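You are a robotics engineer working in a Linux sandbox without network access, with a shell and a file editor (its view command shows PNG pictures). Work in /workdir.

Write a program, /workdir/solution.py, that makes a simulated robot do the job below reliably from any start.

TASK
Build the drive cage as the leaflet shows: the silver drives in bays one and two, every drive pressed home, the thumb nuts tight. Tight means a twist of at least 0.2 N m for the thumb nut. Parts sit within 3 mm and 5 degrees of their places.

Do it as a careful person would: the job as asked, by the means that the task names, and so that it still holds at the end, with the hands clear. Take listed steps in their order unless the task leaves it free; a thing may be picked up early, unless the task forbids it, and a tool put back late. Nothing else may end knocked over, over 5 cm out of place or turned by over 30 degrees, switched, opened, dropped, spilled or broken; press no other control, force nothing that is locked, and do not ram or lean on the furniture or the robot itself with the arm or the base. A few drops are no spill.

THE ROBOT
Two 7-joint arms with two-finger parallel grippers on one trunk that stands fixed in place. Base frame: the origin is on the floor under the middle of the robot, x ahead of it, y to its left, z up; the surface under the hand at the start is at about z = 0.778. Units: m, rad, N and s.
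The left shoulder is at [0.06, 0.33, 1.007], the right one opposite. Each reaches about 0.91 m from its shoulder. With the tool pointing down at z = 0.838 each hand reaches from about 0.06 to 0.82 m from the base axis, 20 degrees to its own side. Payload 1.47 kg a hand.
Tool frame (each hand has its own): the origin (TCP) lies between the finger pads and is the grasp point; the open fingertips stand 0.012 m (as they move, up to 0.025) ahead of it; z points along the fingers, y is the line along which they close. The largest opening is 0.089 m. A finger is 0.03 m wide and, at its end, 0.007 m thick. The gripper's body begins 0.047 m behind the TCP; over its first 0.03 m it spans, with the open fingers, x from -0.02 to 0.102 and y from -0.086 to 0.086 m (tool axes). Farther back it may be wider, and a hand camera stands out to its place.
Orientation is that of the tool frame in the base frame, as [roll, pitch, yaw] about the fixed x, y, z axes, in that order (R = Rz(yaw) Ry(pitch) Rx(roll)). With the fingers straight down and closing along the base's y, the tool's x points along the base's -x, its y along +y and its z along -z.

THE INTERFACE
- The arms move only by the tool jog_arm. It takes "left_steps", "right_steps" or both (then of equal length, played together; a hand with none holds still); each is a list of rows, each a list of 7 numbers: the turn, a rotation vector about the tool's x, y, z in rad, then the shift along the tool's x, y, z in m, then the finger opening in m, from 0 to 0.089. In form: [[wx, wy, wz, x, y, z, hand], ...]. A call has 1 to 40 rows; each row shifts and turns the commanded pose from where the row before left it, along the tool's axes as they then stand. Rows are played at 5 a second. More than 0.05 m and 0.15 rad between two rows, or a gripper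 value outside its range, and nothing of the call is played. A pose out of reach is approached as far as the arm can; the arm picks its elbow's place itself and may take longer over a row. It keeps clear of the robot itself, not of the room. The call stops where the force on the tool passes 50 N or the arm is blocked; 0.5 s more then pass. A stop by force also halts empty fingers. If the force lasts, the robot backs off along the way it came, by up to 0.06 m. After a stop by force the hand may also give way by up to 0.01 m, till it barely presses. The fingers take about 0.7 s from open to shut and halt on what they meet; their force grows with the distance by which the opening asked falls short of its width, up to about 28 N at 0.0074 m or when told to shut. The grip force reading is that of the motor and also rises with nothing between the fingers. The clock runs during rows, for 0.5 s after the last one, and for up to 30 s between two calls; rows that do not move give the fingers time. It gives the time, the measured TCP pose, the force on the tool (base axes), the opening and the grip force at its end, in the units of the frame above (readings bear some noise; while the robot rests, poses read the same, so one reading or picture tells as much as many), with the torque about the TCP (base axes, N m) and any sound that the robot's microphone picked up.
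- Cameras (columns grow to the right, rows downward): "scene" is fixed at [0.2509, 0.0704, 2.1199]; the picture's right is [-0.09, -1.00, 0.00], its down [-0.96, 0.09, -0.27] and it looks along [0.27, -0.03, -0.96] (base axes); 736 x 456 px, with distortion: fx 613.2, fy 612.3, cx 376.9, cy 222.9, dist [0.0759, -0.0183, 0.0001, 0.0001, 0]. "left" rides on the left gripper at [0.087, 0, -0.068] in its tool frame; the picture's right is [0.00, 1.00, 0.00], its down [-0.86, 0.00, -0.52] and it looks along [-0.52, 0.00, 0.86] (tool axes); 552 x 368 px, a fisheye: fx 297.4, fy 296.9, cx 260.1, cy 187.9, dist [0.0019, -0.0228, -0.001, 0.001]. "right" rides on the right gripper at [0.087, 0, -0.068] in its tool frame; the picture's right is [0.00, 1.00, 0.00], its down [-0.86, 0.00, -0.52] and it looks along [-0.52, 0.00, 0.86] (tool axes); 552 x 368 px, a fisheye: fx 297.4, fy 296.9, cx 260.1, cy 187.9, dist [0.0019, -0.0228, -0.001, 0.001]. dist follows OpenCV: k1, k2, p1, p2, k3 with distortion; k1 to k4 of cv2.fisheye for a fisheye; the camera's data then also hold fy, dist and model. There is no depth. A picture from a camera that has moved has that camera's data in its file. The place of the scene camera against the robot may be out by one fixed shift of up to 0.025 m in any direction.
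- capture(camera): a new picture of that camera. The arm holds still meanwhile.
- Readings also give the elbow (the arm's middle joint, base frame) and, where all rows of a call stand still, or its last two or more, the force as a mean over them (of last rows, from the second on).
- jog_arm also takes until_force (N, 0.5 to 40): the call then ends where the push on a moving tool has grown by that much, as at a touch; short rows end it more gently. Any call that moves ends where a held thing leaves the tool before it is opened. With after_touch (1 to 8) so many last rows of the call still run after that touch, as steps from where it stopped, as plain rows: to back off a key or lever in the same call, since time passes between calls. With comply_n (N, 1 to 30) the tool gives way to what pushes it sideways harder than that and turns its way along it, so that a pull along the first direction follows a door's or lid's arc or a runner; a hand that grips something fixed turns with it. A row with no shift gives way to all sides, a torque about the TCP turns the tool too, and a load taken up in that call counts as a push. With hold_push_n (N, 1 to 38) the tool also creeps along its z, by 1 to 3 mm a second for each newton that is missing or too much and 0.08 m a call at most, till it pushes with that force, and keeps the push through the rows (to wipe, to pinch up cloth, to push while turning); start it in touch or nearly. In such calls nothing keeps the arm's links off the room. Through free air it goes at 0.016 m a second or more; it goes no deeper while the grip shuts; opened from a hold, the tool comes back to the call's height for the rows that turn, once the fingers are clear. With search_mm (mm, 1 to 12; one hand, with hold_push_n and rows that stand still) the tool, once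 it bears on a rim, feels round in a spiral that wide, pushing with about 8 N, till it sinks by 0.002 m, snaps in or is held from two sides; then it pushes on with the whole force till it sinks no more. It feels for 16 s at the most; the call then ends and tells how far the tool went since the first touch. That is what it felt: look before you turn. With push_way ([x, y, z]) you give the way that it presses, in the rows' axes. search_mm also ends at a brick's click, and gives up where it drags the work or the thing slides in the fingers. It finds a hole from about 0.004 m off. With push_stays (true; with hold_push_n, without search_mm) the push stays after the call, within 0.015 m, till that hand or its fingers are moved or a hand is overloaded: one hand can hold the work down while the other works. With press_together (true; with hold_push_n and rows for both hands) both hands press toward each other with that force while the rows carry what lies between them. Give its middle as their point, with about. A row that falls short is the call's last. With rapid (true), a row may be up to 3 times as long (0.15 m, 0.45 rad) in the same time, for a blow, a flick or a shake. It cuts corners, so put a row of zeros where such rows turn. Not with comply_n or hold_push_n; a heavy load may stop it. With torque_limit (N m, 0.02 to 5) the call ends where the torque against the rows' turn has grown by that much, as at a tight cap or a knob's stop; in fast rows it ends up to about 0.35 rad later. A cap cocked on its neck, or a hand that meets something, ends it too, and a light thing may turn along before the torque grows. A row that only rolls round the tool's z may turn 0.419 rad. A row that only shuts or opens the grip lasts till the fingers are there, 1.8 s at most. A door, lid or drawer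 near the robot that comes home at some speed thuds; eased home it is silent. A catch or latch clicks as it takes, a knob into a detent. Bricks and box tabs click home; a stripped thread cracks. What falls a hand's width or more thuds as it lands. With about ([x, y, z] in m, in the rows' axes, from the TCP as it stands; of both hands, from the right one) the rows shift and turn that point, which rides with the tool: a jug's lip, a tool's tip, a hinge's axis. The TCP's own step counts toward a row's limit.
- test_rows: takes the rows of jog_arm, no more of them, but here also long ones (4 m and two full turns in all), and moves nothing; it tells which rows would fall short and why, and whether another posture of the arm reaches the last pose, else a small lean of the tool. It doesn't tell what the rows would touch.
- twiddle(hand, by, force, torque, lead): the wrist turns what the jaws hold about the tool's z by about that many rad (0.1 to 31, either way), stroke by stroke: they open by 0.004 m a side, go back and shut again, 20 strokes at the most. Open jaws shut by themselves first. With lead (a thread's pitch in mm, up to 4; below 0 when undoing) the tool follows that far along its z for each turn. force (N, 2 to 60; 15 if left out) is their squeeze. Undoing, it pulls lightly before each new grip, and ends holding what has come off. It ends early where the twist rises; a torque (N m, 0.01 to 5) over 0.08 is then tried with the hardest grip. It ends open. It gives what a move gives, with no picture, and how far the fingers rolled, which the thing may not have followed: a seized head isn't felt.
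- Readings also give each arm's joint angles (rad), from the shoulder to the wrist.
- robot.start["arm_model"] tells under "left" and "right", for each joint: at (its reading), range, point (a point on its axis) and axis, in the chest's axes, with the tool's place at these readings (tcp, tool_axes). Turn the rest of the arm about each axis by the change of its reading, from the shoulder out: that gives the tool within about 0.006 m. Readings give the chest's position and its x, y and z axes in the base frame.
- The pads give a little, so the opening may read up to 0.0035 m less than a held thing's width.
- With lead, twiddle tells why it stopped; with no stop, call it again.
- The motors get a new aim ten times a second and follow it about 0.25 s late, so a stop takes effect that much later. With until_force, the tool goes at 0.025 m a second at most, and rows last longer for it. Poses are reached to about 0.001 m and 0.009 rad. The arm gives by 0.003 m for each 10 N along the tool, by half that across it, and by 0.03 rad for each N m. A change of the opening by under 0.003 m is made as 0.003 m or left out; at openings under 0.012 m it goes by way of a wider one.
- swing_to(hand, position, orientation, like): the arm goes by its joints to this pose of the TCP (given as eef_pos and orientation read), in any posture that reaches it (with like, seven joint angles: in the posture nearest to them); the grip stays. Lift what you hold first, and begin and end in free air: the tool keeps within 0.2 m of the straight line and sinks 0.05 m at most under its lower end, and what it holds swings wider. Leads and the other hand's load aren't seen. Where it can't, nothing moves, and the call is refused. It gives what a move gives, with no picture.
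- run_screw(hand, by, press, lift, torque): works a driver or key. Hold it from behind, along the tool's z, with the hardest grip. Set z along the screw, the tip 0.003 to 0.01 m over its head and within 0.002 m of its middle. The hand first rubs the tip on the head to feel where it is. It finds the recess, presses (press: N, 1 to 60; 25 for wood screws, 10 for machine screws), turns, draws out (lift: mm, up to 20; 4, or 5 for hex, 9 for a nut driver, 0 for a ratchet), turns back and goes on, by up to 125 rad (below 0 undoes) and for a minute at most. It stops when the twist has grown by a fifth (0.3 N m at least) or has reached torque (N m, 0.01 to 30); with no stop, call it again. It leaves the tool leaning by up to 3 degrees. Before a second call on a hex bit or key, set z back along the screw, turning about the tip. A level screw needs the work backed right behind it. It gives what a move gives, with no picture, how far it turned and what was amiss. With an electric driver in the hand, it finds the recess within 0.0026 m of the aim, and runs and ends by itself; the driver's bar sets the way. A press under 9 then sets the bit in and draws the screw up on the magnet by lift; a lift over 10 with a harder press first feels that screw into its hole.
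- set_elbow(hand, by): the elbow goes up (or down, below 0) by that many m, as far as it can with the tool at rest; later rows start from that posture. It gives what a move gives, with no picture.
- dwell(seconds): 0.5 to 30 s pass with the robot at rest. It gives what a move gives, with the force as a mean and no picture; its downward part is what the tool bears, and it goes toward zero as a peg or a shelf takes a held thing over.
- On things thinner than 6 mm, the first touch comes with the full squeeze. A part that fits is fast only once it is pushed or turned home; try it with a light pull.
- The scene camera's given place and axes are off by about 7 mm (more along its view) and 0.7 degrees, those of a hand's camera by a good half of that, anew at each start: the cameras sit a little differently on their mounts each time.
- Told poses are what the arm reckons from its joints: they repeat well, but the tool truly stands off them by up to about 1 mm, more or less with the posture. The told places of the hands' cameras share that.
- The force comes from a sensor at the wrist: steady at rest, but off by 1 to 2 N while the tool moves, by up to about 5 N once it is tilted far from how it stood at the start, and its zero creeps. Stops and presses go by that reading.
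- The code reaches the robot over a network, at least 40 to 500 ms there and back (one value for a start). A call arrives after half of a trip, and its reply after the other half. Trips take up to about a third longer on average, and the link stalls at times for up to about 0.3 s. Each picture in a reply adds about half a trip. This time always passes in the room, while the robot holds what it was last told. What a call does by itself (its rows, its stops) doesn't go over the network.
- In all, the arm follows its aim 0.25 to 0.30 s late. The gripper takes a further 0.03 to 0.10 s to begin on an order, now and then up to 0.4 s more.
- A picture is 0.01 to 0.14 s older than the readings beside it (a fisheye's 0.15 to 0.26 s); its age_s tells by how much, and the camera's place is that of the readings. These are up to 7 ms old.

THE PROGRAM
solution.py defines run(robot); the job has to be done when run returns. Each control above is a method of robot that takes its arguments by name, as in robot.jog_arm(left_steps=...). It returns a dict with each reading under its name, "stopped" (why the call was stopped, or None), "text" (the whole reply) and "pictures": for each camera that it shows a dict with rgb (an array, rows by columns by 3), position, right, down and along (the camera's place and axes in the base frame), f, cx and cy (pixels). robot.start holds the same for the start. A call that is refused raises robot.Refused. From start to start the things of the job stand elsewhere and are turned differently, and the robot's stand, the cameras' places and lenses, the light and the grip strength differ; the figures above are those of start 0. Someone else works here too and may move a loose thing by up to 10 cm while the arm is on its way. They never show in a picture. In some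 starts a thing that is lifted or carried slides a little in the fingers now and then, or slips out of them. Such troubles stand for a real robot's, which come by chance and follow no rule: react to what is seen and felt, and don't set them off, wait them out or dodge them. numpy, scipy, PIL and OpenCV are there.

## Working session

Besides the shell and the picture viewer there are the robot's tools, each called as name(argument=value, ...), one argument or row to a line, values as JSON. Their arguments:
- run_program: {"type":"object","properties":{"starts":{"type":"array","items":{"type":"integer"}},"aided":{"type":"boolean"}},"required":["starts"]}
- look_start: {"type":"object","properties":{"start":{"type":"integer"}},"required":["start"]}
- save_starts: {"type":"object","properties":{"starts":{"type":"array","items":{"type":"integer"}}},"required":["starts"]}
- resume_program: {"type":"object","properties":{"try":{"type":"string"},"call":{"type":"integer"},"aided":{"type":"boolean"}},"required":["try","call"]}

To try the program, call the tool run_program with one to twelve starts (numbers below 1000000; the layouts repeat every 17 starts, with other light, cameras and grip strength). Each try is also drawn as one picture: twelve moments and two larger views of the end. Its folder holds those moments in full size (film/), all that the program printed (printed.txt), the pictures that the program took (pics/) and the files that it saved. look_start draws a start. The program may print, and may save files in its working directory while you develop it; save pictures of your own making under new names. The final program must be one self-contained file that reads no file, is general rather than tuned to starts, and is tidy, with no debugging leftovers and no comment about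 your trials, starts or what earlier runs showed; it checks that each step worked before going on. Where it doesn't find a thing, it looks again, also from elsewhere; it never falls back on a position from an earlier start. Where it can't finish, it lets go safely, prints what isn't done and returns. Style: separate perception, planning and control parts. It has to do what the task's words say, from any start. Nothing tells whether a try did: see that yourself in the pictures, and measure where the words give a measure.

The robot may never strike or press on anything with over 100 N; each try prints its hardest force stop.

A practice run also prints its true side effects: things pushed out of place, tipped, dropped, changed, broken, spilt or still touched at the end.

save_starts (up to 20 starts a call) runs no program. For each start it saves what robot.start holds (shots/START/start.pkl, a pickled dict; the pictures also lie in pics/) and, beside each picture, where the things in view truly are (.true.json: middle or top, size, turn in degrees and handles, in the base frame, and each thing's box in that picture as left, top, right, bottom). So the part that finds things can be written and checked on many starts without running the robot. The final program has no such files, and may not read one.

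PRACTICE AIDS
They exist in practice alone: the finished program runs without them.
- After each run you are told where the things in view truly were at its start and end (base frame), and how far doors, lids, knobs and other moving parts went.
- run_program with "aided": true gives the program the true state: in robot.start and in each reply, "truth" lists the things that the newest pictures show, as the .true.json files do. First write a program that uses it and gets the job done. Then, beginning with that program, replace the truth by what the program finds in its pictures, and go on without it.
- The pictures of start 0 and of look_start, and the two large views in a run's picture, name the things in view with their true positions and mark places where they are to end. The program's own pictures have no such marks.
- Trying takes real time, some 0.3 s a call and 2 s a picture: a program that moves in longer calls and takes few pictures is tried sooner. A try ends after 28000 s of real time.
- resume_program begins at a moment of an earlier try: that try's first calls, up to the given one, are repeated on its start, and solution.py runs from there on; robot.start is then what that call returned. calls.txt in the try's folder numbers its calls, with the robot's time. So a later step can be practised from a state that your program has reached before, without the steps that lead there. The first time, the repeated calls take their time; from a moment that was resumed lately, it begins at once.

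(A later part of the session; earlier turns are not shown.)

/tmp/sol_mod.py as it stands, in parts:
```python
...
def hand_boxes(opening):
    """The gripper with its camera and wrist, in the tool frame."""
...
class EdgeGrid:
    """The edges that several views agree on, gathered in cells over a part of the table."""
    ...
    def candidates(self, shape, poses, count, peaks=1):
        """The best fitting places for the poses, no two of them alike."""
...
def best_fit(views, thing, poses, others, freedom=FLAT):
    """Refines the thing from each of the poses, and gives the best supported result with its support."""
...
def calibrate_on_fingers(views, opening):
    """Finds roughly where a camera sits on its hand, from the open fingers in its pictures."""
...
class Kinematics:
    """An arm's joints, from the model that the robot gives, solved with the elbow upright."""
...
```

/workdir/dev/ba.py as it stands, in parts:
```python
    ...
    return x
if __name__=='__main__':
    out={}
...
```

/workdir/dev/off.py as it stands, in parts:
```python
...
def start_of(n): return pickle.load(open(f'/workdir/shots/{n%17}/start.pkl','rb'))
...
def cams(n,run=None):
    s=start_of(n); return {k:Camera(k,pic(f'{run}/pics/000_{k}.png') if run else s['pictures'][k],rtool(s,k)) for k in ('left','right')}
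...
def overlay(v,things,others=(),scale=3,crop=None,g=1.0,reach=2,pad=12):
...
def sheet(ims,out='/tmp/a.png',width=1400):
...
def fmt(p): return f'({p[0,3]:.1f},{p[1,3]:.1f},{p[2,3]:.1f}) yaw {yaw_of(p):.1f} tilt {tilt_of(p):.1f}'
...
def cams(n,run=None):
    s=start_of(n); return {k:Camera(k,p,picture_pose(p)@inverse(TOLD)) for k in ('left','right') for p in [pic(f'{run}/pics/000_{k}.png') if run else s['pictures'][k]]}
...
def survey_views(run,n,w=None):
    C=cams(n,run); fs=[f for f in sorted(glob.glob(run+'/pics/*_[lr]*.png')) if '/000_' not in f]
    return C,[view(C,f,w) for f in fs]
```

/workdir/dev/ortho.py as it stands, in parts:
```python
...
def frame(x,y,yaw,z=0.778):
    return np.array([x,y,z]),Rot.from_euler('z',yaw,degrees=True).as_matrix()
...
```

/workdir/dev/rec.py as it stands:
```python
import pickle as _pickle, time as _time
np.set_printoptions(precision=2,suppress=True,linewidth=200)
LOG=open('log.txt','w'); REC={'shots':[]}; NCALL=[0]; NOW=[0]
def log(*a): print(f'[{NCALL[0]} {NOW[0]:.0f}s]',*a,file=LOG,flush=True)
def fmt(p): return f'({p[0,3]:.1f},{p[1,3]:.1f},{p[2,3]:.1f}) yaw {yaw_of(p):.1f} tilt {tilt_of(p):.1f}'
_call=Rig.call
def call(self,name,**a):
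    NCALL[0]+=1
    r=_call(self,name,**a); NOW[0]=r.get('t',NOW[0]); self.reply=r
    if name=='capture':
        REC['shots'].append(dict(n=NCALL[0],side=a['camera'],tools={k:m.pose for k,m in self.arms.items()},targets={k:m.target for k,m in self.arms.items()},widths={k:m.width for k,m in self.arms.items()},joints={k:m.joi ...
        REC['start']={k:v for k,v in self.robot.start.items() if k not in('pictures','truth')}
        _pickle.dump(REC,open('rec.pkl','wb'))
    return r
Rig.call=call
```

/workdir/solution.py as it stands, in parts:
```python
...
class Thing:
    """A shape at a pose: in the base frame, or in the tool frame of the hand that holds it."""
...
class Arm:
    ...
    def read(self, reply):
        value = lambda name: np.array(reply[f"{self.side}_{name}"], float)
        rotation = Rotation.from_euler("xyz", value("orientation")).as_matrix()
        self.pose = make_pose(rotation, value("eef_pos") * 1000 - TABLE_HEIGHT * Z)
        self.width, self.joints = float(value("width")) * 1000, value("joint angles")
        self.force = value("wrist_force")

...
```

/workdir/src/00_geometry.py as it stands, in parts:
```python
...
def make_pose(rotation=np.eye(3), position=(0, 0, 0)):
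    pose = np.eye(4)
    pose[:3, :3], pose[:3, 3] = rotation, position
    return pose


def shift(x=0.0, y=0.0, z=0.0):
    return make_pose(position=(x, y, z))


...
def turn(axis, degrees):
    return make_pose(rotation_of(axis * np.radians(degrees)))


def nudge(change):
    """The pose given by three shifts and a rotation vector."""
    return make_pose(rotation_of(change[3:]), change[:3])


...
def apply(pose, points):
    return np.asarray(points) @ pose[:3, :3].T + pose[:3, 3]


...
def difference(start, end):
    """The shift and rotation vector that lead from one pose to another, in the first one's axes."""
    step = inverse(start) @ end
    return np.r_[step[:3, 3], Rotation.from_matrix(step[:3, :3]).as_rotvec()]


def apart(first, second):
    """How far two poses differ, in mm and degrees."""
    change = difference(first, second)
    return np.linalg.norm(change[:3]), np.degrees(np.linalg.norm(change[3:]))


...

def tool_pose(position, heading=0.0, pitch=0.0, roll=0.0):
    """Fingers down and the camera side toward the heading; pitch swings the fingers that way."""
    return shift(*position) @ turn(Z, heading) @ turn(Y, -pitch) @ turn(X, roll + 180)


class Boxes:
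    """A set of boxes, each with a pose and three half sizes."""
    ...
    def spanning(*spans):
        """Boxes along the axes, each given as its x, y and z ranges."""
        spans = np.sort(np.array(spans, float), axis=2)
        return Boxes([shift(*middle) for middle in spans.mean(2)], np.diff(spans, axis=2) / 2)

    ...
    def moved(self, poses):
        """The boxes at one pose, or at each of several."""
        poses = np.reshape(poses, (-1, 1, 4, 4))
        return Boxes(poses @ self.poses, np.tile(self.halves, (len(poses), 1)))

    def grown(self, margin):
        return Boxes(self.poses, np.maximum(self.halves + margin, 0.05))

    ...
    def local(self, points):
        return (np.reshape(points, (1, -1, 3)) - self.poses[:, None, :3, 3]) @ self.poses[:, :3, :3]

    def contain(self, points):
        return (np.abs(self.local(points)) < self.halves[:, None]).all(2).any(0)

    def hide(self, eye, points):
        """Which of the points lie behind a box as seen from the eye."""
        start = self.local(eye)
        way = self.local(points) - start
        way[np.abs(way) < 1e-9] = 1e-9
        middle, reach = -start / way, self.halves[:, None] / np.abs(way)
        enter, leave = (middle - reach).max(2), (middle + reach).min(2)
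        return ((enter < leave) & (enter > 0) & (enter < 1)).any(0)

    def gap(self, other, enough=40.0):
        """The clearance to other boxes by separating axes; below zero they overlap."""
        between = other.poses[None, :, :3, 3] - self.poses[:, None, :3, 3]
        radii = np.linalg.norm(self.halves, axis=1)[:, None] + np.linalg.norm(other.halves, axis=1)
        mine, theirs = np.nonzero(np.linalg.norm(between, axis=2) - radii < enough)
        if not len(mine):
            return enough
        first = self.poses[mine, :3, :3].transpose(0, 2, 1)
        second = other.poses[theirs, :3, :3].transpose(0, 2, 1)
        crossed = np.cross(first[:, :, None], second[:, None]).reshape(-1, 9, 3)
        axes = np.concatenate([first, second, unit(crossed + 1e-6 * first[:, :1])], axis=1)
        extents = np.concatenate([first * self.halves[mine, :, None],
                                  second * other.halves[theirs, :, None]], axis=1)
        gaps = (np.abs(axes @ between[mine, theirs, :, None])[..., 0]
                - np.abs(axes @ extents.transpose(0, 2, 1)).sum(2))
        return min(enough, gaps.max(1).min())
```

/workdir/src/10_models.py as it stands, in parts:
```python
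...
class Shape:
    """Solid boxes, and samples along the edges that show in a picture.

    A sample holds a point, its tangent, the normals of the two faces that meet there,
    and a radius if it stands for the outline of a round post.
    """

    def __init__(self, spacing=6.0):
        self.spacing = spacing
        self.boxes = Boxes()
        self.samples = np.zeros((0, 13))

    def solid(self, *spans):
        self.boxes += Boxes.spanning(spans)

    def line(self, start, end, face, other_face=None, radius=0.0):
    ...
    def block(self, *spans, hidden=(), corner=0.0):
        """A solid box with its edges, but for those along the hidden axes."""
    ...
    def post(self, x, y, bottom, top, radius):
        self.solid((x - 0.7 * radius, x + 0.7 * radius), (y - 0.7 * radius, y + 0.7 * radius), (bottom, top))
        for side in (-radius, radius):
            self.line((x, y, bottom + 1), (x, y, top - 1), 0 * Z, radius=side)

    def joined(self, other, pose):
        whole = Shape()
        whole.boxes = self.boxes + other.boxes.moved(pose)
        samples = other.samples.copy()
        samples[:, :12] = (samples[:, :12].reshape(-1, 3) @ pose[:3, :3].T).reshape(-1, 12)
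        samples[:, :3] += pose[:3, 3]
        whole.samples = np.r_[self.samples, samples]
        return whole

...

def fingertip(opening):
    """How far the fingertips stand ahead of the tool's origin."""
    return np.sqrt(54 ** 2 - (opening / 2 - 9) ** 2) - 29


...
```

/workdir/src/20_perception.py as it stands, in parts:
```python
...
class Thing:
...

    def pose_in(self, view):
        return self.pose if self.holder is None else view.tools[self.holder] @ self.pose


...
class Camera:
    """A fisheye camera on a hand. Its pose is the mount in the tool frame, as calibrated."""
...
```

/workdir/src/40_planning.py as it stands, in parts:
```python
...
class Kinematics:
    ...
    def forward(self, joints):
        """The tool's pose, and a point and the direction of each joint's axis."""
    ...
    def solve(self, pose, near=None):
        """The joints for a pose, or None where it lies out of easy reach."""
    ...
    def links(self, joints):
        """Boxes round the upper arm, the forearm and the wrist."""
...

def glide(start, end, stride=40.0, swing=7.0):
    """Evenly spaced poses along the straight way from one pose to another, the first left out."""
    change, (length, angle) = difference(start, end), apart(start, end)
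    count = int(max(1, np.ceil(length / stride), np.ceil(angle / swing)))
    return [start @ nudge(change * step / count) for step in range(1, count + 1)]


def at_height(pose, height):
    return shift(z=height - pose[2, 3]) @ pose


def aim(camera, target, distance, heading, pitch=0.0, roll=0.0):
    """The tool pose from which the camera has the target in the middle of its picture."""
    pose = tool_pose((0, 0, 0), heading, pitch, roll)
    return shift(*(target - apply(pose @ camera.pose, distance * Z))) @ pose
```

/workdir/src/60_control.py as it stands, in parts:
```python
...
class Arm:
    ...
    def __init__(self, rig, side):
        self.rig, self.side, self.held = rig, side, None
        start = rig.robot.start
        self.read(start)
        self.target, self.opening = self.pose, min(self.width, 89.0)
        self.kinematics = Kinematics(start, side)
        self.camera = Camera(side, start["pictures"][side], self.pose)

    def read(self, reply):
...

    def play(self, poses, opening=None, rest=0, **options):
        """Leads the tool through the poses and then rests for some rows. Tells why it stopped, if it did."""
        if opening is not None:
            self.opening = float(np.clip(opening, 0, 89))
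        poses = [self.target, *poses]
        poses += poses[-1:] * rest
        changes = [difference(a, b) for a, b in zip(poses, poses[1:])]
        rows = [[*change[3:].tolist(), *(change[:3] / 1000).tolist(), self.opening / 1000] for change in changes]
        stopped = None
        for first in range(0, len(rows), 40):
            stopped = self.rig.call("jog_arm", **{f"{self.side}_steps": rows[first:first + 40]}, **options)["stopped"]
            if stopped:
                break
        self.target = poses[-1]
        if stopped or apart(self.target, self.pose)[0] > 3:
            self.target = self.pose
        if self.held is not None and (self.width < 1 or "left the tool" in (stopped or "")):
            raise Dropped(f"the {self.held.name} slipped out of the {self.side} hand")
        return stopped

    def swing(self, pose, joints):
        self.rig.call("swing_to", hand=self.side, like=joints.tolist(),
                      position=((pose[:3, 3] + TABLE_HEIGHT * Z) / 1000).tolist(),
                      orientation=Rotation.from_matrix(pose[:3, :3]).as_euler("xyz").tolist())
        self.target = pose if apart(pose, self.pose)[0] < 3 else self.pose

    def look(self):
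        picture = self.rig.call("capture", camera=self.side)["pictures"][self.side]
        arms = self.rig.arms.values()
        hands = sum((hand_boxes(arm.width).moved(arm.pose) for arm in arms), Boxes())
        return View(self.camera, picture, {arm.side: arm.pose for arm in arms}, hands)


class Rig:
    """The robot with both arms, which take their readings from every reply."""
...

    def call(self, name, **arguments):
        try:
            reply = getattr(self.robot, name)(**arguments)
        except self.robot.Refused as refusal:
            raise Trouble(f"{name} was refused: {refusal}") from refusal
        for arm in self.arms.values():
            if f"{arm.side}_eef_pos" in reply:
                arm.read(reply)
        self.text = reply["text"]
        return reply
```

```bash
cd /workdir; python3 - <<'E'
import re
p='src/00_geometry.py'; s=open(p).read()
old=s[s.index("    def contain(self, points):"):s.index("    def hide(self")]
s=s.replace(old,'''    def distances(self, points):
        """From each box to each point."""
        return np.linalg.norm(np.maximum(np.abs(self.local(points)) - self.halves[:, None], 0), axis=2)

''')
old=s[s.index("        between = other.poses[None"):s.index("        if not len(mine)")]
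s=s.replace(old,'''        theirs, mine = np.nonzero(other.distances(self.poses[:, :3, 3]) < np.linalg.norm(self.halves, axis=1) + enough)
''')
s=s.replace('''        gaps = (np.abs(axes @ between[mine, theirs, :, None])[..., 0]
                - np.abs(axes @ extents.transpose(0, 2, 1)).sum(2))
''','''        between = other.poses[theirs, :3, 3:] - self.poses[mine, :3, 3:]
        gaps = np.abs(axes @ between)[..., 0] - np.abs(axes @ extents.transpose(0, 2, 1)).sum(2)
''')
s=s.replace('''def tool_pose(''','''def at_height(pose, height):
    return shift(z=height - pose[2, 3]) @ pose


def spins(step, span=360):
    """Turns about the vertical, so many degrees apart."""
    return [turn(Z, yaw) for yaw in np.arange(0, span, step)]


def tool_pose(''')
open(p,'w').write(s)

p='src/10_models.py'; s=open(p).read()
s=s.replace('''    """Solid boxes, and samples along the edges that show in a picture.
''','''    """Boxes that fill it, boxes that enclose it, and samples along the edges that show in a picture.
''')
s=s.replace('''        self.boxes = Boxes()
        self.samples''','''        self.boxes = self.hull = Boxes()
        self.samples''')
s=s.replace('''    def solid(self, *spans):
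        self.boxes += Boxes.spanning(spans)
''','''    def solid(self, *spans, rounding=0.0):
        self.hull += Boxes.spanning(spans)
        self.boxes += Boxes.spanning(spans).grown(-rounding * (X + Y))
''')
s=s.replace('''        self.solid((x - 0.7 * radius, x + 0.7 * radius), (y - 0.7 * radius, y + 0.7 * radius), (bottom, top))
''','''        self.solid((x - radius, x + radius), (y - radius, y + radius), (bottom, top), rounding=0.3 * radius)
''')
s=s.replace('''        whole.boxes = self.boxes + other.boxes.moved(pose)
''','''        whole.boxes, whole.hull = self.boxes + other.boxes.moved(pose), self.hull + other.hull.moved(pose)
''')
s=s.replace('''def fingertip(opening):''','''def leaflet_shape():
    board = Shape(12.0)
    board.block((-210, 210), (0, 3), (0, 297))
    return Shape().joined(board, turn(X, -30))


def fingertip(opening):''')
open(p,'w').write(s)
E
cat > src/40_planning.py.new <<'E'
E
rm src/40_planning.py.new
python3 - <<'E'
p='/workdir/src/40_planning.py'; s=open(p).read()
s=s[:s.index("def glide(")]
s+='''def eased(count):
    """Fractions of a way that is begun and ended slowly."""
    steps = np.arange(1, count + 1) / count
    return steps * steps * (3 - 2 * steps)


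def glide(start, end, stride=30.0):
    """Poses along the straight way from one pose to another, the first left out."""
    change, (length, angle) = difference(start, end), apart(start, end)
    return [start @ nudge(change * part) for part in eased(int(1.5 * max(length / stride, angle / 7)) + 1)]


def creep(start, end, stride):
    """The same way in even steps, to be felt along."""
    change, (length, angle) = difference(start, end), apart(start, end)
    count = int(max(length / stride, angle / 3)) + 1
    return [start @ nudge(change * step / count) for step in range(1, count + 1)]


def aim(camera, target, distance, heading, pitch=0.0, roll=0.0):
    """The tool pose from which the camera has the target in the middle of its picture."""
    pose = tool_pose((0, 0, 0), heading, pitch, roll)
    return shift(*(target - apply(pose @ camera.pose, distance * Z))) @ pose


class Space:
    """The room that one arm has, with a body on its wrist, between the obstacles."""

    def __init__(self, kinematics, body, obstacles, margin=8.0):
        self.kinematics, self.body, self.obstacles, self.margin = kinematics, body, obstacles, margin

    def gap(self, poses):
        return self.body.moved(poses).gap(self.obstacles, self.margin + 1)

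    def joints(self, pose, near=None):
        """The joints for a pose, or None if the arm does not reach it or has no room there."""
        joints = self.kinematics.solve(pose, near)
        if joints is None or self.kinematics.links(joints).gap(self.obstacles, 11) < 10:
            return None
        return joints

    def admits(self, *poses):
        """The joints at the first of some neighbouring poses, if the arm and body have room at all of them."""
        joints = self.joints(poses[0]) if self.gap(poses) >= self.margin else None
        if joints is None or any(self.joints(pose, joints) is None for pose in poses[1:]):
            return None
        return joints


class Router:
    """Finds a way between two poses: out from the first, across at some height, and in to the second.

    A load is kept low and away from other things, so that little comes of it if it falls.
    """

    SIDESTEPS = [shift()] + [shift(*spin[:3, 0] * length) for spin in spins(45) for length in (100, 170)]

    def __init__(self, space, load=None, things=None):
        self.space, self.load, self.things = space, load, things
        self.solved, self.checked = {}, {}

    def joints(self, pose):
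        if pose.tobytes() not in self.solved:
            self.solved[pose.tobytes()] = self.space.kinematics.solve(pose)
        return self.solved[pose.tobytes()]

    def between(self, start, end, fractions):
        """Poses on the straight line, turning the way that the joints can."""
        first, change = self.joints(start), self.joints(end) - self.joints(start)
        if apart(start, end)[1] < 30 and np.abs(change).max() < 2:
            return [start @ nudge(difference(start, end) * part) for part in fractions]
        ends = [self.space.kinematics.forward(first + change * part)[0] for part in (0, 1)]
        errors = [difference(tool, pose) * [0, 0, 0, 1, 1, 1] for tool, pose in zip(ends, (start, end))]
        return [make_pose(self.space.kinematics.forward(first + change * part)[0][:3, :3],
                          start[:3, 3] + (end - start)[:3, 3] * part)
                @ nudge(errors[0] + (errors[1] - errors[0]) * part) for part in fractions]

    def steps(self, start, end, stride):
        turned = np.abs(self.joints(end) - self.joints(start))
        return max(apart(start, end)[0] / stride, np.radians(apart(start, end)[1]) / 0.12, turned.max() / 0.12)

    def is_free(self, start, end):
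        key = start.tobytes() + end.tobytes()
        if key not in self.checked:
            self.checked[key] = self.joints(start) is not None and self.joints(end) is not None and self.has_room(start, end)
        return self.checked[key]

    def has_room(self, start, end):
        poses = self.between(start, end, np.linspace(0, 1, int(self.steps(start, end, 14)) + 2))
        needed = min([self.space.margin] + [gap - 0.5 for pose, gap in self.ends if pose is start or pose is end])
        if self.space.gap(poses) < needed:
            return False
        joints = self.joints(start)
        for pose in poses[3::3] + poses[-1:]:
            joints = self.space.joints(pose, joints)
            if joints is None:
                return False
        return np.abs(joints - self.joints(end)).max() < 0.5

    def cost(self, way):
        if self.load is None:
            return np.linalg.norm(np.diff([pose[:3, 3] for pose in way], axis=0), axis=1).sum() + 15 * len(way)
        points = np.array([apply(pose, self.load) for pose in way])
        lengths = np.linalg.norm(np.diff(points, axis=0), axis=1)
        along = points[:-1, None] + np.diff(points, axis=0)[:, None] * (np.arange(8)[:, None] + 0.5) / 8
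        nearest = self.things.distances(along * [1, 1, 0] + 5 * Z).min(0).reshape(-1, 8)
        risks = 1 + along[..., 2] / 60 + 5 * np.clip(1 - nearest / 80, 0, 1)
        return lengths @ risks.mean(1) + 40 * len(way)

    def ways(self, start, goal):
        top = max(start[2, 3], goal[2, 3])
        yield [start, goal]
        for height in (start[2, 3], top, top + 50, top + 110, top + 180):
            raised, above = (pose if height < pose[2, 3] + 1 else at_height(pose, height) for pose in (start, goal))
            for out, back in itertools.product(self.SIDESTEPS, repeat=2):
                way = [start, raised, out @ raised, back @ at_height(goal, height), back @ above, above, goal]
                kept = [pose for before, pose in zip(way, way[1:-1])
                        if np.abs(pose - before).max() > 1e-6 and np.abs(pose - goal).max() > 1e-6]
                yield [start, *kept, goal]

    def route(self, start, joints, goal, stride):
        """The poses to play, or None if no way is free."""
        self.solved[start.tobytes()] = joints
        self.ends = [(pose, self.space.gap(pose)) for pose in (start, goal)]
        if self.joints(goal) is None:
            return None
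        direct = self.load is None and self.is_free(start, goal)
        for way in [[start, goal]] if direct else sorted(self.ways(start, goal), key=self.cost):
            legs = list(zip(way, way[1:]))
            if all(self.is_free(*leg) for leg in [legs[0], *legs[::-1]]):
                return [pose for a, b in legs for pose in self.between(a, b, eased(int(1.5 * self.steps(a, b, stride)) + 2))]
        return None
'''
open(p,'w').write(s)
E
cat > dev/build.py <<'E'
import glob,sys,re
def source(debug=False):
    s=''.join(open(f).read() for f in sorted(glob.glob('/workdir/src/*.py')))
    return re.sub(r'(?m)^( *)#D (.*\n)', r'\1\2' if debug else '', s)
if __name__=='__main__':
    s=source(len(sys.argv)>1)
    for extra in sys.argv[1:]: s+='\n\n'+open(extra).read()
    open('/workdir/solution.py','w').write(s); compile(s,'solution.py','exec'); print(len(s.splitlines()),'lines')
E
python3 - <<'E'
import sys; sys.path.insert(0,'/workdir/dev')
from off import *
C,V=survey_views('runs/023_start0',0,60)
lf=Thing('leaflet',leaflet_shape(),shift(850,0,0)@turn(Z,-90))
t=time.time()
for k in C: calibrate_on_fingers([v for v in V if v.camera is C[k]],60)
g=EdgeGrid(V,(650,-400),(950,400))
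c=g.candidates(lf.shape,[turn(Z,a) for a in range(-110,-69,2)],6)
p,s=best_fit(V,lf,c,[]); print(fmt(p),s,time.time()-t); lf.pose=p
sheet([overlay(V[i],[lf],scale=1,crop='all') for i in (2,3,8,9)],width=1120)
E
```

```text
(830.5,-23.6,-0.0) yaw -94.9 tilt 0.0 0.7149505321406314 2.372932195663452
```

View /tmp/a.png

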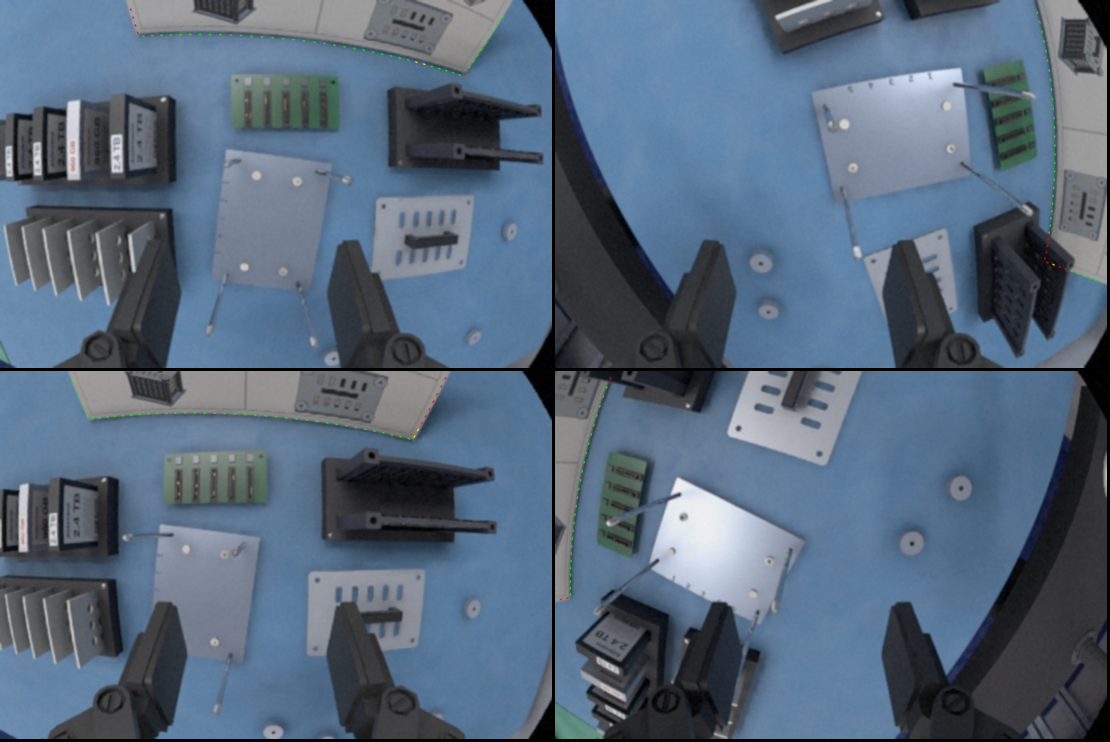

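```bash
cd /workdir; python3 - <<'E'
p='src/60_control.py'; s=open(p).read()
s=s.replace('''        self.rig, self.side, self.held = rig, side, None
        start = rig.robot.start
        self.read(start)
        self.target, self.opening = self.pose, min(self.width, 89.0)
        self.kinematics = Kinematics(start, side)
        self.camera = Camera(side, start["pictures"][side], self.pose)
''','''        self.rig, self.side, self.held, self.camera = rig, side, None, None
        self.outward = 1 if side == "left" else -1
        self.home = tool_pose((340, 340 * self.outward, 290))
        self.read(rig.robot.start)
        self.target, self.opening = self.pose, min(self.width, 89.0)
        self.kinematics = Kinematics(rig.robot.start, side)
''')
s=s.replace('''    def play(self''','''    def body(self):
        """Boxes round the hand and what it holds, in the tool frame."""
        return hand_boxes(self.width) + (self.held.hull() if self.held else Boxes())

    def boxes(self):
        return self.body().moved(self.pose) + self.kinematics.links(self.joints)

    def play(self''')
s=s.replace('''    def swing(self, pose, joints):
        self.rig.call("swing_to", hand=self.side, like=joints.tolist(),''','''    def swing(self, pose):
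        """Goes by the joints to a pose, where the elbow ends upright."""
        self.rig.call("swing_to", hand=self.side, like=self.kinematics.solve(pose).tolist(),''')
s=s.replace('''        arms = self.rig.arms.values()
''','''        self.camera = self.camera or Camera(self.side, picture, self.pose)
        arms = self.rig.arms.values()
''')
s=s.replace('''    def call(self, name''','''    def other(self, arm):
        return next(other for other in self.arms.values() if other is not arm)

    def call(self, name''')
open(p,'w').write(s)
p='src/20_perception.py'; s=open(p).read()
s=s.replace('''    def pose_in(self, view):''','''    def hull(self):
        return self.shape.hull.moved(self.pose)

    def pose_in(self, view):''')
open(p,'w').write(s)
p='dev/rec.py'; s=open(p).read()
s=s.replace("mounts={k:m.camera.pose for k,m in self.arms.items()}","mounts={k:m.camera and m.camera.pose for k,m in self.arms.items()},told={k:m.camera and m.camera.told_mount for k,m in self.arms.items()}")
open(p,'w').write(s)
E
cat > /tmp/exp.py <<'E'
VANTAGES = [(400, 330, 340, 0, 12), (540, 400, 340, 30, 15), (680, 300, 340, 0, 25), (790, 100, 380, 0, 48), (640, 40, 340, 0, 25),
            (520, 0, 320, 70, 10), (380, 30, 340, 0, 15), (520, 120, 320, -70, 10)]
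ROOM=Boxes.spanning(((150,1100),(-800,900),(-50,140)),((0,1100),(-620,-520),(0,900)),((790,1100),(-400,400),(0,270)))
def run(robot):
    rig=Rig(robot)
    for a in rig.arms.values(): a.play(glide(a.target,at_height(a.target,350)),60)
    for a in rig.arms.values(): a.swing(a.home); a.play([],rest=4); a.look()
    def move(a,goal):
        t=_time.time(); sp=Space(a.kinematics,a.body(),ROOM+rig.other(a).boxes().grown(25))
        r=Router(sp).route(a.target,a.joints,goal,40)
        if r is None: log('no route',a.side,fmt(goal)); return False
        t=_time.time()-t; a.play(r,rest=3); log(a.side,fmt(goal),len(r),'plan %.2f'%t,difference(goal,a.pose)*[1,1,1,1e3,1e3,1e3],a.joints); return True
    for a in rig.arms.values():
        for x,y,d,h,p in VANTAGES:
            if move(a,aim(a.camera,np.array([x,y*a.outward,0.]),d,h*a.outward,p)): v=a.look(); log('   mount',difference(a.pose,v.pose)*[1,1,1,1e3,1e3,1e3])
        move(a,a.home)
E
python3 dev/build.py dev/rec.py /tmp/exp.py; cat > /tmp/t.py <<'E'
import sys; sys.path.insert(0,'dev')
from off import *
exec(open('/tmp/exp.py').read().split('def run')[0])
s=start_of(0); C=cams(0); K={k:Kinematics(s,k) for k in C}
for k,g in (('left',1),('right',-1)):
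    o='left' if g<0 else 'right'; home=tool_pose((340,340*g,290)); oh=tool_pose((340,-340*g,290))
    ob=hand_boxes(60).moved(oh)+K[o].links(K[o].solve(oh)); p=home
    for x,y,d,h,pi in VANTAGES:
        goal=aim(C[k],np.array([x,y*g,0.]),d,h*g,pi); t=time.time()
        r=Router(Space(K[k],hand_boxes(60),ROOM+ob.grown(25))).route(p,K[k].solve(p),goal,40)
        if r is None: print('none',fmt(goal),K[k].solve(goal)); continue
        D=np.array([apart(a,b) for a,b in zip([p]+r,r)]); print(k,fmt(goal),len(r),D.max(0),apart(r[-1],goal),'%.2f'%(time.time()-t)); p=goal
E
python3 /tmp/t.py
```

```text
1005 lines
left (440.6,330.2,237.1) yaw 0.0 tilt 168.0 8 [20.95  2.2 ] (np.float64(2.842170943040401e-14), np.float64(7.895835623003682e-31)) 0.01
left (564.3,414.2,239.0) yaw 30.0 tilt 165.0 8 [27.46  5.55] (np.float64(0.0), np.float64(7.933426663616441e-16)) 0.01
left (666.2,300.2,240.2) yaw 0.0 tilt 155.0 8 [28.09  5.83] (np.float64(0.0), np.float64(4.757777345486822e-16)) 0.01
left (671.9,100.2,254.0) yaw 0.0 tilt 132.0 15 [20.02  2.3 ] (np.float64(5.684341886080802e-14), np.float64(3.718483823296947e-15)) 0.01
left (626.2,40.2,240.2) yaw 0.0 tilt 155.0 9 [12.73  3.82] (np.float64(5.0242958677880804e-14), np.float64(4.621835418916646e-15)) 0.01
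left (534.1,39.2,216.9) yaw 70.0 tilt 170.0 17 [8.37 6.33] (np.float64(0.0), np.float64(3.5176260742541756e-15)) 0.01
left (408.2,30.2,239.0) yaw 0.0 tilt 165.0 17 [11.3   6.19] (np.float64(0.0), np.float64(1.7585740764946232e-15)) 0.01
left (534.4,80.9,216.9) yaw -70.0 tilt 170.0 23 [8.98 4.61] (np.float64(0.0), np.float64(2.572026503801242e-15)) 0.01
right (440.6,-329.8,237.1) yaw 0.0 tilt 168.0 8 [20.95  2.2 ] (np.float64(6.355287432313019e-14), np.float64(7.895835623003682e-31)) 0.01
right (564.5,-413.9,239.0) yaw -30.0 tilt 165.0 8 [27.49  5.55] (np.float64(0.0), np.float64(2.409654711824766e-15)) 0.01
right (666.2,-299.8,240.2) yaw 0.0 tilt 155.0 8 [28.07  5.83] (np.float64(0.0), np.float64(8.354709355675769e-16)) 0.01
right (671.9,-99.8,254.0) yaw 0.0 tilt 132.0 15 [20.03  2.3 ] (np.float64(7.105427357601002e-14), np.float64(3.718483823296947e-15)) 0.01
right (626.2,-39.8,240.2) yaw 0.0 tilt 155.0 9 [12.71  3.82] (np.float64(1.4228607195221903e-13), np.float64(4.621835418916646e-15)) 0.01
right (534.4,-39.1,216.9) yaw -70.0 tilt 170.0 17 [8.35 6.33] (np.float64(0.0), np.float64(6.498729612208532e-16)) 0.01
right (408.2,-29.8,239.0) yaw 0.0 tilt 165.0 17 [11.32  6.19] (np.float64(0.0), np.float64(1.4538531128332622e-15)) 0.01
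right (534.1,-80.8,216.9) yaw 70.0 tilt 170.0 23 [8.97 4.61] (np.float64(0.0), np.float64(1.2825185132265571e-15)) 0.01
```

run_program(
  starts=[1],
  aided=true,
)

```text
start 1: the program ran to its end; ended at 92 s after 42 calls; force stops 0; side effects: none; picture: runs/024_start1/film.png
truly, at the start (base frame, m): cage floor middle [0.381, -0.001, 0.843], turned -98.0 degrees; backplane middle [0.657, 0.013, 0.793], turned -91.0 degrees; grooved wall middle [0.604, -0.195, 0.837], turned -90.0 degrees; grooved wall middle [0.656, -0.195, 0.837], turned 90.0 degrees; divider middle [0.49, 0.335, 0.822], turned -90.0 degrees; divider middle [0.49, 0.299, 0.822], turned -90.0 degrees; divider middle [0.49, 0.263, 0.822], turned -90.0 degrees; divider middle [0.49, 0.227, 0.822], turned -90.0 degrees; divider middle [0.49, 0.191, 0.822], turned -90.0 degrees; divider middle [0.49, 0.155, 0.822], turned -90.0 degrees; cage cover middle [0.405, -0.255, 0.792], turned -157.0 degrees; flash drive middle [0.615, 0.199, 0.832], turned -90.0 degrees; flash drive middle [0.615, 0.337, 0.832], turned -90.0 degrees; disk drive middle [0.615, 0.153, 0.832], turned -90.0 degrees; disk drive middle [0.615, 0.245, 0.832], turned -90.0 degrees; disk drive middle [0.615, 0.291, 0.832], turned -90.0 degrees
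truly, at the end (base frame, m): cage floor middle [0.381, -0.001, 0.843], turned -98.0 degrees; backplane middle [0.657, 0.013, 0.793], turned -91.0 degrees; grooved wall middle [0.604, -0.195, 0.837], turned -90.0 degrees; grooved wall middle [0.656, -0.195, 0.837], turned 90.0 degrees; divider middle [0.49, 0.335, 0.822], turned -90.0 degrees; divider middle [0.49, 0.299, 0.822], turned -90.0 degrees; divider middle [0.49, 0.263, 0.822], turned -90.0 degrees; divider middle [0.49, 0.227, 0.822], turned -90.0 degrees; divider middle [0.49, 0.191, 0.822], turned -90.0 degrees; divider middle [0.49, 0.155, 0.822], turned -90.0 degrees; cage cover middle [0.405, -0.255, 0.792], turned -157.0 degrees; flash drive middle [0.615, 0.199, 0.832], turned -90.0 degrees; flash drive middle [0.615, 0.337, 0.832], turned -90.0 degrees; disk drive middle [0.615, 0.153, 0.832], turned -90.0 degrees; disk drive middle [0.615, 0.245, 0.832], turned -90.0 degrees; disk drive middle [0.615, 0.291, 0.832], turned -90.0 degrees
```

```bash
cd /workdir; cut -c1-190 runs/024_start1/log.txt | head -12; grep -c "no route" runs/024_start1/log.txt
```

```text
[9 18s] left (440.9,329.4,236.9) yaw 0.0 tilt 168.0 8 plan 0.01 [-0.19 -0.17  0.09 -2.97  1.57 -2.93] [-0.02 -0.5   0.02  2.43  0.02  1.   -0.01]
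[10 18s]    mount [-0.45  0.14 -0.1   0.35 -1.38 -0.19]
[11 21s] left (564.9,413.7,238.7) yaw 30.0 tilt 165.0 8 plan 0.01 [-0.05 -0.17 -0.28 -0.53  3.2   3.47] [-0.17 -0.07  0.04  2.05 -0.12  0.92  0.45]
[12 21s]    mount [-0.1  -0.13  0.09 -0.71 -0.95  0.36]
[13 24s] left (666.5,299.4,240.0) yaw 0.0 tilt 155.0 8 plan 0.01 [ 0.31 -0.07 -0.47 -1.48  1.68 -4.53] [-0.08  0.14  0.14  1.89 -0.07  0.68  0.1 ]
[14 24s]    mount [-0.28  0.11  0.02 -0.49 -1.02  0.12]
[15 29s] left (672.2,99.4,254.0) yaw 0.0 tilt 132.0 14 plan 0.01 [ 0.11  0.24 -0.36  0.12 -1.75 -3.35] [ 0.29  0.19  0.09  1.93 -0.93  0.37  1.15]
[16 29s]    mount [ 0.18 -0.02 -0.17  1.16 -1.41 -0.93]
[17 32s] left (626.5,39.4,240.0) yaw 0.0 tilt 155.0 9 plan 0.01 [ 0.59  0.43 -0.12  2.86 -0.33 -2.72] [ 0.3   0.28  0.27  1.68 -0.4   0.85  0.76]
[18 32s]    mount [-0.29 -0.09  0.23  0.65 -1.22 -0.24]
[19 37s] left (534.9,39.2,216.7) yaw 70.0 tilt 170.0 17 plan 0.01 [-0.38  0.56  0.44 -1.19  5.47 -2.23] [ 0.47  0.32  0.18  1.55 -0.23  1.33  1.93]
[20 37s]    mount [ 0.63  0.19 -0.21  0.83 -1.27  0.82]
0
```

run_program(
  starts=[3,5,6,8,11,13,14],
  aided=true,
)

```text
start 3: the program ran to its end; ended at 92 s after 42 calls; force stops 0; side effects: none; picture: runs/025_start3/film.png
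truly, at the start (base frame, m): cage floor middle [0.612, -0.056, 0.843], turned 91.0 degrees; backplane middle [0.755, -0.04, 0.793], turned -90.0 degrees; grooved wall middle [0.704, -0.245, 0.837], turned -90.0 degrees; grooved wall middle [0.756, -0.245, 0.837], turned 90.0 degrees; divider middle [0.59, 0.285, 0.822], turned -90.0 degrees; divider middle [0.59, 0.249, 0.822], turned -90.0 degrees; divider middle [0.59, 0.213, 0.822], turned -90.0 degrees; divider middle [0.59, 0.177, 0.822], turned -90.0 degrees; divider middle [0.59, 0.141, 0.822], turned -90.0 degrees; divider middle [0.59, 0.105, 0.822], turned -90.0 degrees; cage cover middle [0.627, -0.441, 0.792], turned -149.0 degrees; flash drive middle [0.715, 0.149, 0.832], turned -90.0 degrees; flash drive middle [0.715, 0.287, 0.832], turned -90.0 degrees; disk drive middle [0.715, 0.103, 0.832], turned -90.0 degrees; disk drive middle [0.715, 0.195, 0.832], turned -90.0 degrees; disk drive middle [0.715, 0.241, 0.832], turned -90.0 degrees
truly, at the end (base frame, m): cage floor middle [0.612, -0.056, 0.843], turned 91.0 degrees; backplane middle [0.755, -0.04, 0.793], turned -90.0 degrees; grooved wall middle [0.704, -0.245, 0.837], turned -90.0 degrees; grooved wall middle [0.756, -0.245, 0.837], turned 90.0 degrees; divider middle [0.59, 0.285, 0.822], turned -90.0 degrees; divider middle [0.59, 0.249, 0.822], turned -90.0 degrees; divider middle [0.59, 0.213, 0.822], turned -90.0 degrees; divider middle [0.59, 0.177, 0.822], turned -90.0 degrees; divider middle [0.59, 0.141, 0.822], turned -90.0 degrees; divider middle [0.59, 0.105, 0.822], turned -90.0 degrees; cage cover middle [0.627, -0.441, 0.792], turned -149.0 degrees; flash drive middle [0.715, 0.149, 0.832], turned -90.0 degrees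; flash drive middle [0.715, 0.287, 0.832], turned -90.0 degrees; disk drive middle [0.715, 0.103, 0.832], turned -90.0 degrees; disk drive middle [0.715, 0.195, 0.832], turned -90.0 degrees; disk drive middle [0.715, 0.241, 0.832], turned -90.0 degrees

start 5: the program ran to its end; ended at 89 s after 42 calls; force stops 0; side effects: none; picture: runs/025_start5/film.png
truly, at the start (base frame, m): cage floor middle [0.446, 0.1, 0.843], turned 171.0 degrees; backplane middle [0.712, 0.097, 0.793], turned -95.0 degrees; grooved wall middle [0.654, -0.095, 0.837], turned -90.0 degrees; grooved wall middle [0.706, -0.095, 0.837], turned 90.0 degrees; divider middle [0.54, 0.435, 0.822], turned -90.0 degrees; divider middle [0.54, 0.399, 0.822], turned -90.0 degrees; divider middle [0.54, 0.363, 0.822], turned -90.0 degrees; divider middle [0.54, 0.327, 0.822], turned -90.0 degrees; divider middle [0.54, 0.291, 0.822], turned -90.0 degrees; divider middle [0.54, 0.255, 0.822], turned -90.0 degrees; cage cover middle [0.472, -0.083, 0.792], turned -98.0 degrees; flash drive middle [0.665, 0.299, 0.832], turned -90.0 degrees; flash drive middle [0.665, 0.437, 0.832], turned -90.0 degrees; disk drive middle [0.665, 0.253, 0.832], turned -90.0 degrees; disk drive middle [0.665, 0.345, 0.832], turned -90.0 degrees; disk drive middle [0.665, 0.391, 0.832], turned -90.0 degrees
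truly, at the end (base frame, m): cage floor middle [0.446, 0.1, 0.843], turned 171.0 degrees; backplane middle [0.712, 0.097, 0.793], turned -95.0 degrees; grooved wall middle [0.654, -0.095, 0.837], turned -90.0 degrees; grooved wall middle [0.706, -0.095, 0.837], turned 90.0 degrees; divider middle [0.54, 0.435, 0.822], turned -90.0 degrees; divider middle [0.54, 0.399, 0.822], turned -90.0 degrees; divider middle [0.54, 0.363, 0.822], turned -90.0 degrees; divider middle [0.54, 0.327, 0.822], turned -90.0 degrees; divider middle [0.54, 0.291, 0.822], turned -90.0 degrees; divider middle [0.54, 0.255, 0.822], turned -90.0 degrees; cage cover middle [0.472, -0.083, 0.792], turned -98.0 degrees; flash drive middle [0.665, 0.299, 0.832], turned -90.0 degrees; flash drive middle [0.665, 0.437, 0.832], turned -90.0 degrees; disk drive middle [0.665, 0.253, 0.832], turned -90.0 degrees; disk drive middle [0.665, 0.345, 0.832], turned -90.0 degrees; disk drive middle [0.665, 0.391, 0.832], turned -90.0 degrees

start 6: the program ran to its end; ended at 86 s after 42 calls; force stops 0; side effects: none; picture: runs/025_start6/film.png
truly, at the start (base frame, m): cage floor middle [0.39, 0.059, 0.843], turned 96.0 degrees; backplane middle [0.655, 0.06, 0.793], turned -90.0 degrees; grooved wall middle [0.604, -0.145, 0.837], turned -90.0 degrees; grooved wall middle [0.656, -0.145, 0.837], turned 90.0 degrees; divider middle [0.49, 0.385, 0.822], turned -90.0 degrees; divider middle [0.49, 0.349, 0.822], turned -90.0 degrees; divider middle [0.49, 0.313, 0.822], turned -90.0 degrees; divider middle [0.49, 0.277, 0.822], turned -90.0 degrees; divider middle [0.49, 0.241, 0.822], turned -90.0 degrees; divider middle [0.49, 0.205, 0.822], turned -90.0 degrees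; cage cover middle [0.426, -0.133, 0.792], turned -2.0 degrees; flash drive middle [0.615, 0.249, 0.832], turned -90.0 degrees; flash drive middle [0.615, 0.387, 0.832], turned -90.0 degrees; disk drive middle [0.615, 0.203, 0.832], turned -90.0 degrees; disk drive middle [0.615, 0.295, 0.832], turned -90.0 degrees; disk drive middle [0.615, 0.341, 0.832], turned -90.0 degrees
truly, at the end (base frame, m): cage floor middle [0.39, 0.059, 0.843], turned 96.0 degrees; backplane middle [0.655, 0.06, 0.793], turned -90.0 degrees; grooved wall middle [0.604, -0.145, 0.837], turned -90.0 degrees; grooved wall middle [0.656, -0.145, 0.837], turned 90.0 degrees; divider middle [0.49, 0.385, 0.822], turned -90.0 degrees; divider middle [0.49, 0.349, 0.822], turned -90.0 degrees; divider middle [0.49, 0.313, 0.822], turned -90.0 degrees; divider middle [0.49, 0.277, 0.822], turned -90.0 degrees; divider middle [0.49, 0.241, 0.822], turned -90.0 degrees; divider middle [0.49, 0.205, 0.822], turned -90.0 degrees; cage cover middle [0.426, -0.133, 0.792], turned -2.0 degrees; flash drive middle [0.615, 0.249, 0.832], turned -90.0 degrees; flash drive middle [0.615, 0.387, 0.832], turned -90.0 degrees; disk drive middle [0.615, 0.203, 0.832], turned -90.0 degrees; disk drive middle [0.615, 0.295, 0.832], turned -90.0 degrees; disk drive middle [0.615, 0.341, 0.832], turned -90.0 degrees

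start 8: the program ran to its end; ended at 85 s after 42 calls; force stops 0; side effects: none; picture: runs/025_start8/film.png
truly, at the start (base frame, m): cage floor middle [0.488, 0.025, 0.843], turned -71.0 degrees; backplane middle [0.655, 0.003, 0.793], turned -92.0 degrees; grooved wall middle [0.604, -0.195, 0.837], turned -90.0 degrees; grooved wall middle [0.656, -0.195, 0.837], turned 90.0 degrees; divider middle [0.49, 0.335, 0.822], turned -90.0 degrees; divider middle [0.49, 0.299, 0.822], turned -90.0 degrees; divider middle [0.49, 0.263, 0.822], turned -90.0 degrees; divider middle [0.49, 0.227, 0.822], turned -90.0 degrees; divider middle [0.49, 0.191, 0.822], turned -90.0 degrees; divider middle [0.49, 0.155, 0.822], turned -90.0 degrees; cage cover middle [0.346, -0.16, 0.792], turned 8.0 degrees; flash drive middle [0.615, 0.199, 0.832], turned -90.0 degrees; flash drive middle [0.615, 0.337, 0.832], turned -90.0 degrees; disk drive middle [0.615, 0.153, 0.832], turned -90.0 degrees; disk drive middle [0.615, 0.245, 0.832], turned -90.0 degrees; disk drive middle [0.615, 0.291, 0.832], turned -90.0 degrees
truly, at the end (base frame, m): cage floor middle [0.488, 0.025, 0.843], turned -71.0 degrees; backplane middle [0.655, 0.003, 0.793], turned -92.0 degrees; grooved wall middle [0.604, -0.195, 0.837], turned -90.0 degrees; grooved wall middle [0.656, -0.195, 0.837], turned 90.0 degrees; divider middle [0.49, 0.335, 0.822], turned -90.0 degrees; divider middle [0.49, 0.299, 0.822], turned -90.0 degrees; divider middle [0.49, 0.263, 0.822], turned -90.0 degrees; divider middle [0.49, 0.227, 0.822], turned -90.0 degrees; divider middle [0.49, 0.191, 0.822], turned -90.0 degrees; divider middle [0.49, 0.155, 0.822], turned -90.0 degrees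; cage cover middle [0.346, -0.16, 0.792], turned 8.0 degrees; flash drive middle [0.615, 0.199, 0.832], turned -90.0 degrees; flash drive middle [0.615, 0.337, 0.832], turned -90.0 degrees; disk drive middle [0.615, 0.153, 0.832], turned -90.0 degrees; disk drive middle [0.615, 0.245, 0.832], turned -90.0 degrees; disk drive middle [0.615, 0.291, 0.832], turned -90.0 degrees

start 11: the program ran to its end; ended at 88 s after 42 calls; force stops 0; side effects: none; picture: runs/025_start11/film.png
truly, at the start (base frame, m): cage floor middle [0.394, -0.065, 0.843], turned 177.0 degrees; backplane middle [0.656, -0.028, 0.793], turned -74.0 degrees; grooved wall middle [0.604, -0.245, 0.837], turned -90.0 degrees; grooved wall middle [0.656, -0.245, 0.837], turned 90.0 degrees; divider middle [0.49, 0.285, 0.822], turned -90.0 degrees; divider middle [0.49, 0.249, 0.822], turned -90.0 degrees; divider middle [0.49, 0.213, 0.822], turned -90.0 degrees; divider middle [0.49, 0.177, 0.822], turned -90.0 degrees; divider middle [0.49, 0.141, 0.822], turned -90.0 degrees; divider middle [0.49, 0.105, 0.822], turned -90.0 degrees; cage cover middle [0.447, -0.269, 0.792], turned 10.0 degrees; flash drive middle [0.615, 0.149, 0.832], turned -90.0 degrees; flash drive middle [0.615, 0.287, 0.832], turned -90.0 degrees; disk drive middle [0.615, 0.103, 0.832], turned -90.0 degrees; disk drive middle [0.615, 0.195, 0.832], turned -90.0 degrees; disk drive middle [0.615, 0.241, 0.832], turned -90.0 degrees
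truly, at the end (base frame, m): cage floor middle [0.394, -0.065, 0.843], turned 177.0 degrees; backplane middle [0.656, -0.028, 0.793], turned -74.0 degrees; grooved wall middle [0.604, -0.245, 0.837], turned -90.0 degrees; grooved wall middle [0.656, -0.245, 0.837], turned 90.0 degrees; divider middle [0.49, 0.285, 0.822], turned -90.0 degrees; divider middle [0.49, 0.249, 0.822], turned -90.0 degrees; divider middle [0.49, 0.213, 0.822], turned -90.0 degrees; divider middle [0.49, 0.177, 0.822], turned -90.0 degrees; divider middle [0.49, 0.141, 0.822], turned -90.0 degrees; divider middle [0.49, 0.105, 0.822], turned -90.0 degrees; cage cover middle [0.447, -0.269, 0.792], turned 10.0 degrees; flash drive middle [0.615, 0.149, 0.832], turned -90.0 degrees; flash drive middle [0.615, 0.287, 0.832], turned -90.0 degrees; disk drive middle [0.615, 0.103, 0.832], turned -90.0 degrees; disk drive middle [0.615, 0.195, 0.832], turned -90.0 degrees; disk drive middle [0.615, 0.241, 0.832], turned -90.0 degrees

start 13: the program ran to its end; ended at 90 s after 42 calls; force stops 0; side effects: none; picture: runs/025_start13/film.png
truly, at the start (base frame, m): cage floor middle [0.375, -0.051, 0.843], turned -60.0 degrees; backplane middle [0.657, 0.013, 0.793], turned -100.0 degrees; grooved wall middle [0.604, -0.195, 0.837], turned -90.0 degrees; grooved wall middle [0.656, -0.195, 0.837], turned 90.0 degrees; divider middle [0.49, 0.335, 0.822], turned -90.0 degrees; divider middle [0.49, 0.299, 0.822], turned -90.0 degrees; divider middle [0.49, 0.263, 0.822], turned -90.0 degrees; divider middle [0.49, 0.227, 0.822], turned -90.0 degrees; divider middle [0.49, 0.191, 0.822], turned -90.0 degrees; divider middle [0.49, 0.155, 0.822], turned -90.0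 degrees; cage cover middle [0.538, -0.474, 0.792], turned -73.0 degrees; flash drive middle [0.615, 0.199, 0.832], turned -90.0 degrees; flash drive middle [0.615, 0.337, 0.832], turned -90.0 degrees; disk drive middle [0.615, 0.153, 0.832], turned -90.0 degrees; disk drive middle [0.615, 0.245, 0.832], turned -90.0 degrees; disk drive middle [0.615, 0.291, 0.832], turned -90.0 degrees
truly, at the end (base frame, m): cage floor middle [0.375, -0.051, 0.843], turned -60.0 degrees; backplane middle [0.657, 0.013, 0.793], turned -100.0 degrees; grooved wall middle [0.604, -0.195, 0.837], turned -90.0 degrees; grooved wall middle [0.656, -0.195, 0.837], turned 90.0 degrees; divider middle [0.49, 0.335, 0.822], turned -90.0 degrees; divider middle [0.49, 0.299, 0.822], turned -90.0 degrees; divider middle [0.49, 0.263, 0.822], turned -90.0 degrees; divider middle [0.49, 0.227, 0.822], turned -90.0 degrees; divider middle [0.49, 0.191, 0.822], turned -90.0 degrees; divider middle [0.49, 0.155, 0.822], turned -90.0 degrees; cage cover middle [0.538, -0.474, 0.792], turned -73.0 degrees; flash drive middle [0.615, 0.199, 0.832], turned -90.0 degrees; flash drive middle [0.615, 0.337, 0.832], turned -90.0 degrees; disk drive middle [0.615, 0.153, 0.832], turned -90.0 degrees; disk drive middle [0.615, 0.245, 0.832], turned -90.0 degrees; disk drive middle [0.615, 0.291, 0.832], turned -90.0 degrees

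start 14: the program ran to its end; ended at 89 s after 42 calls; force stops 0; side effects: none; picture: runs/025_start14/film.png
truly, at the start (base frame, m): cage floor middle [0.543, 0.028, 0.843], turned 108.0 degrees; backplane middle [0.7, 0.0, 0.793], turned -100.0 degrees; grooved wall middle [0.654, -0.195, 0.837], turned -90.0 degrees; grooved wall middle [0.706, -0.195, 0.837], turned 90.0 degrees; divider middle [0.54, 0.335, 0.822], turned -90.0 degrees; divider middle [0.54, 0.299, 0.822], turned -90.0 degrees; divider middle [0.54, 0.263, 0.822], turned -90.0 degrees; divider middle [0.54, 0.227, 0.822], turned -90.0 degrees; divider middle [0.54, 0.191, 0.822], turned -90.0 degrees; divider middle [0.54, 0.155, 0.822], turned -90.0 degrees; cage cover middle [0.419, -0.189, 0.792], turned 126.0 degrees; flash drive middle [0.665, 0.199, 0.832], turned -90.0 degrees; flash drive middle [0.665, 0.337, 0.832], turned -90.0 degrees; disk drive middle [0.665, 0.153, 0.832], turned -90.0 degrees; disk drive middle [0.665, 0.245, 0.832], turned -90.0 degrees; disk drive middle [0.665, 0.291, 0.832], turned -90.0 degrees
truly, at the end (base frame, m): cage floor middle [0.543, 0.028, 0.843], turned 108.0 degrees; backplane middle [0.7, 0.0, 0.793], turned -100.0 degrees; grooved wall middle [0.654, -0.195, 0.837], turned -90.0 degrees; grooved wall middle [0.706, -0.195, 0.837], turned 90.0 degrees; divider middle [0.54, 0.335, 0.822], turned -90.0 degrees; divider middle [0.54, 0.299, 0.822], turned -90.0 degrees; divider middle [0.54, 0.263, 0.822], turned -90.0 degrees; divider middle [0.54, 0.227, 0.822], turned -90.0 degrees; divider middle [0.54, 0.191, 0.822], turned -90.0 degrees; divider middle [0.54, 0.155, 0.822], turned -90.0 degrees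; cage cover middle [0.419, -0.189, 0.792], turned 126.0 degrees; flash drive middle [0.665, 0.199, 0.832], turned -90.0 degrees; flash drive middle [0.665, 0.337, 0.832], turned -90.0 degrees; disk drive middle [0.665, 0.153, 0.832], turned -90.0 degrees; disk drive middle [0.665, 0.245, 0.832], turned -90.0 degrees; disk drive middle [0.665, 0.291, 0.832], turned -90.0 degrees
```

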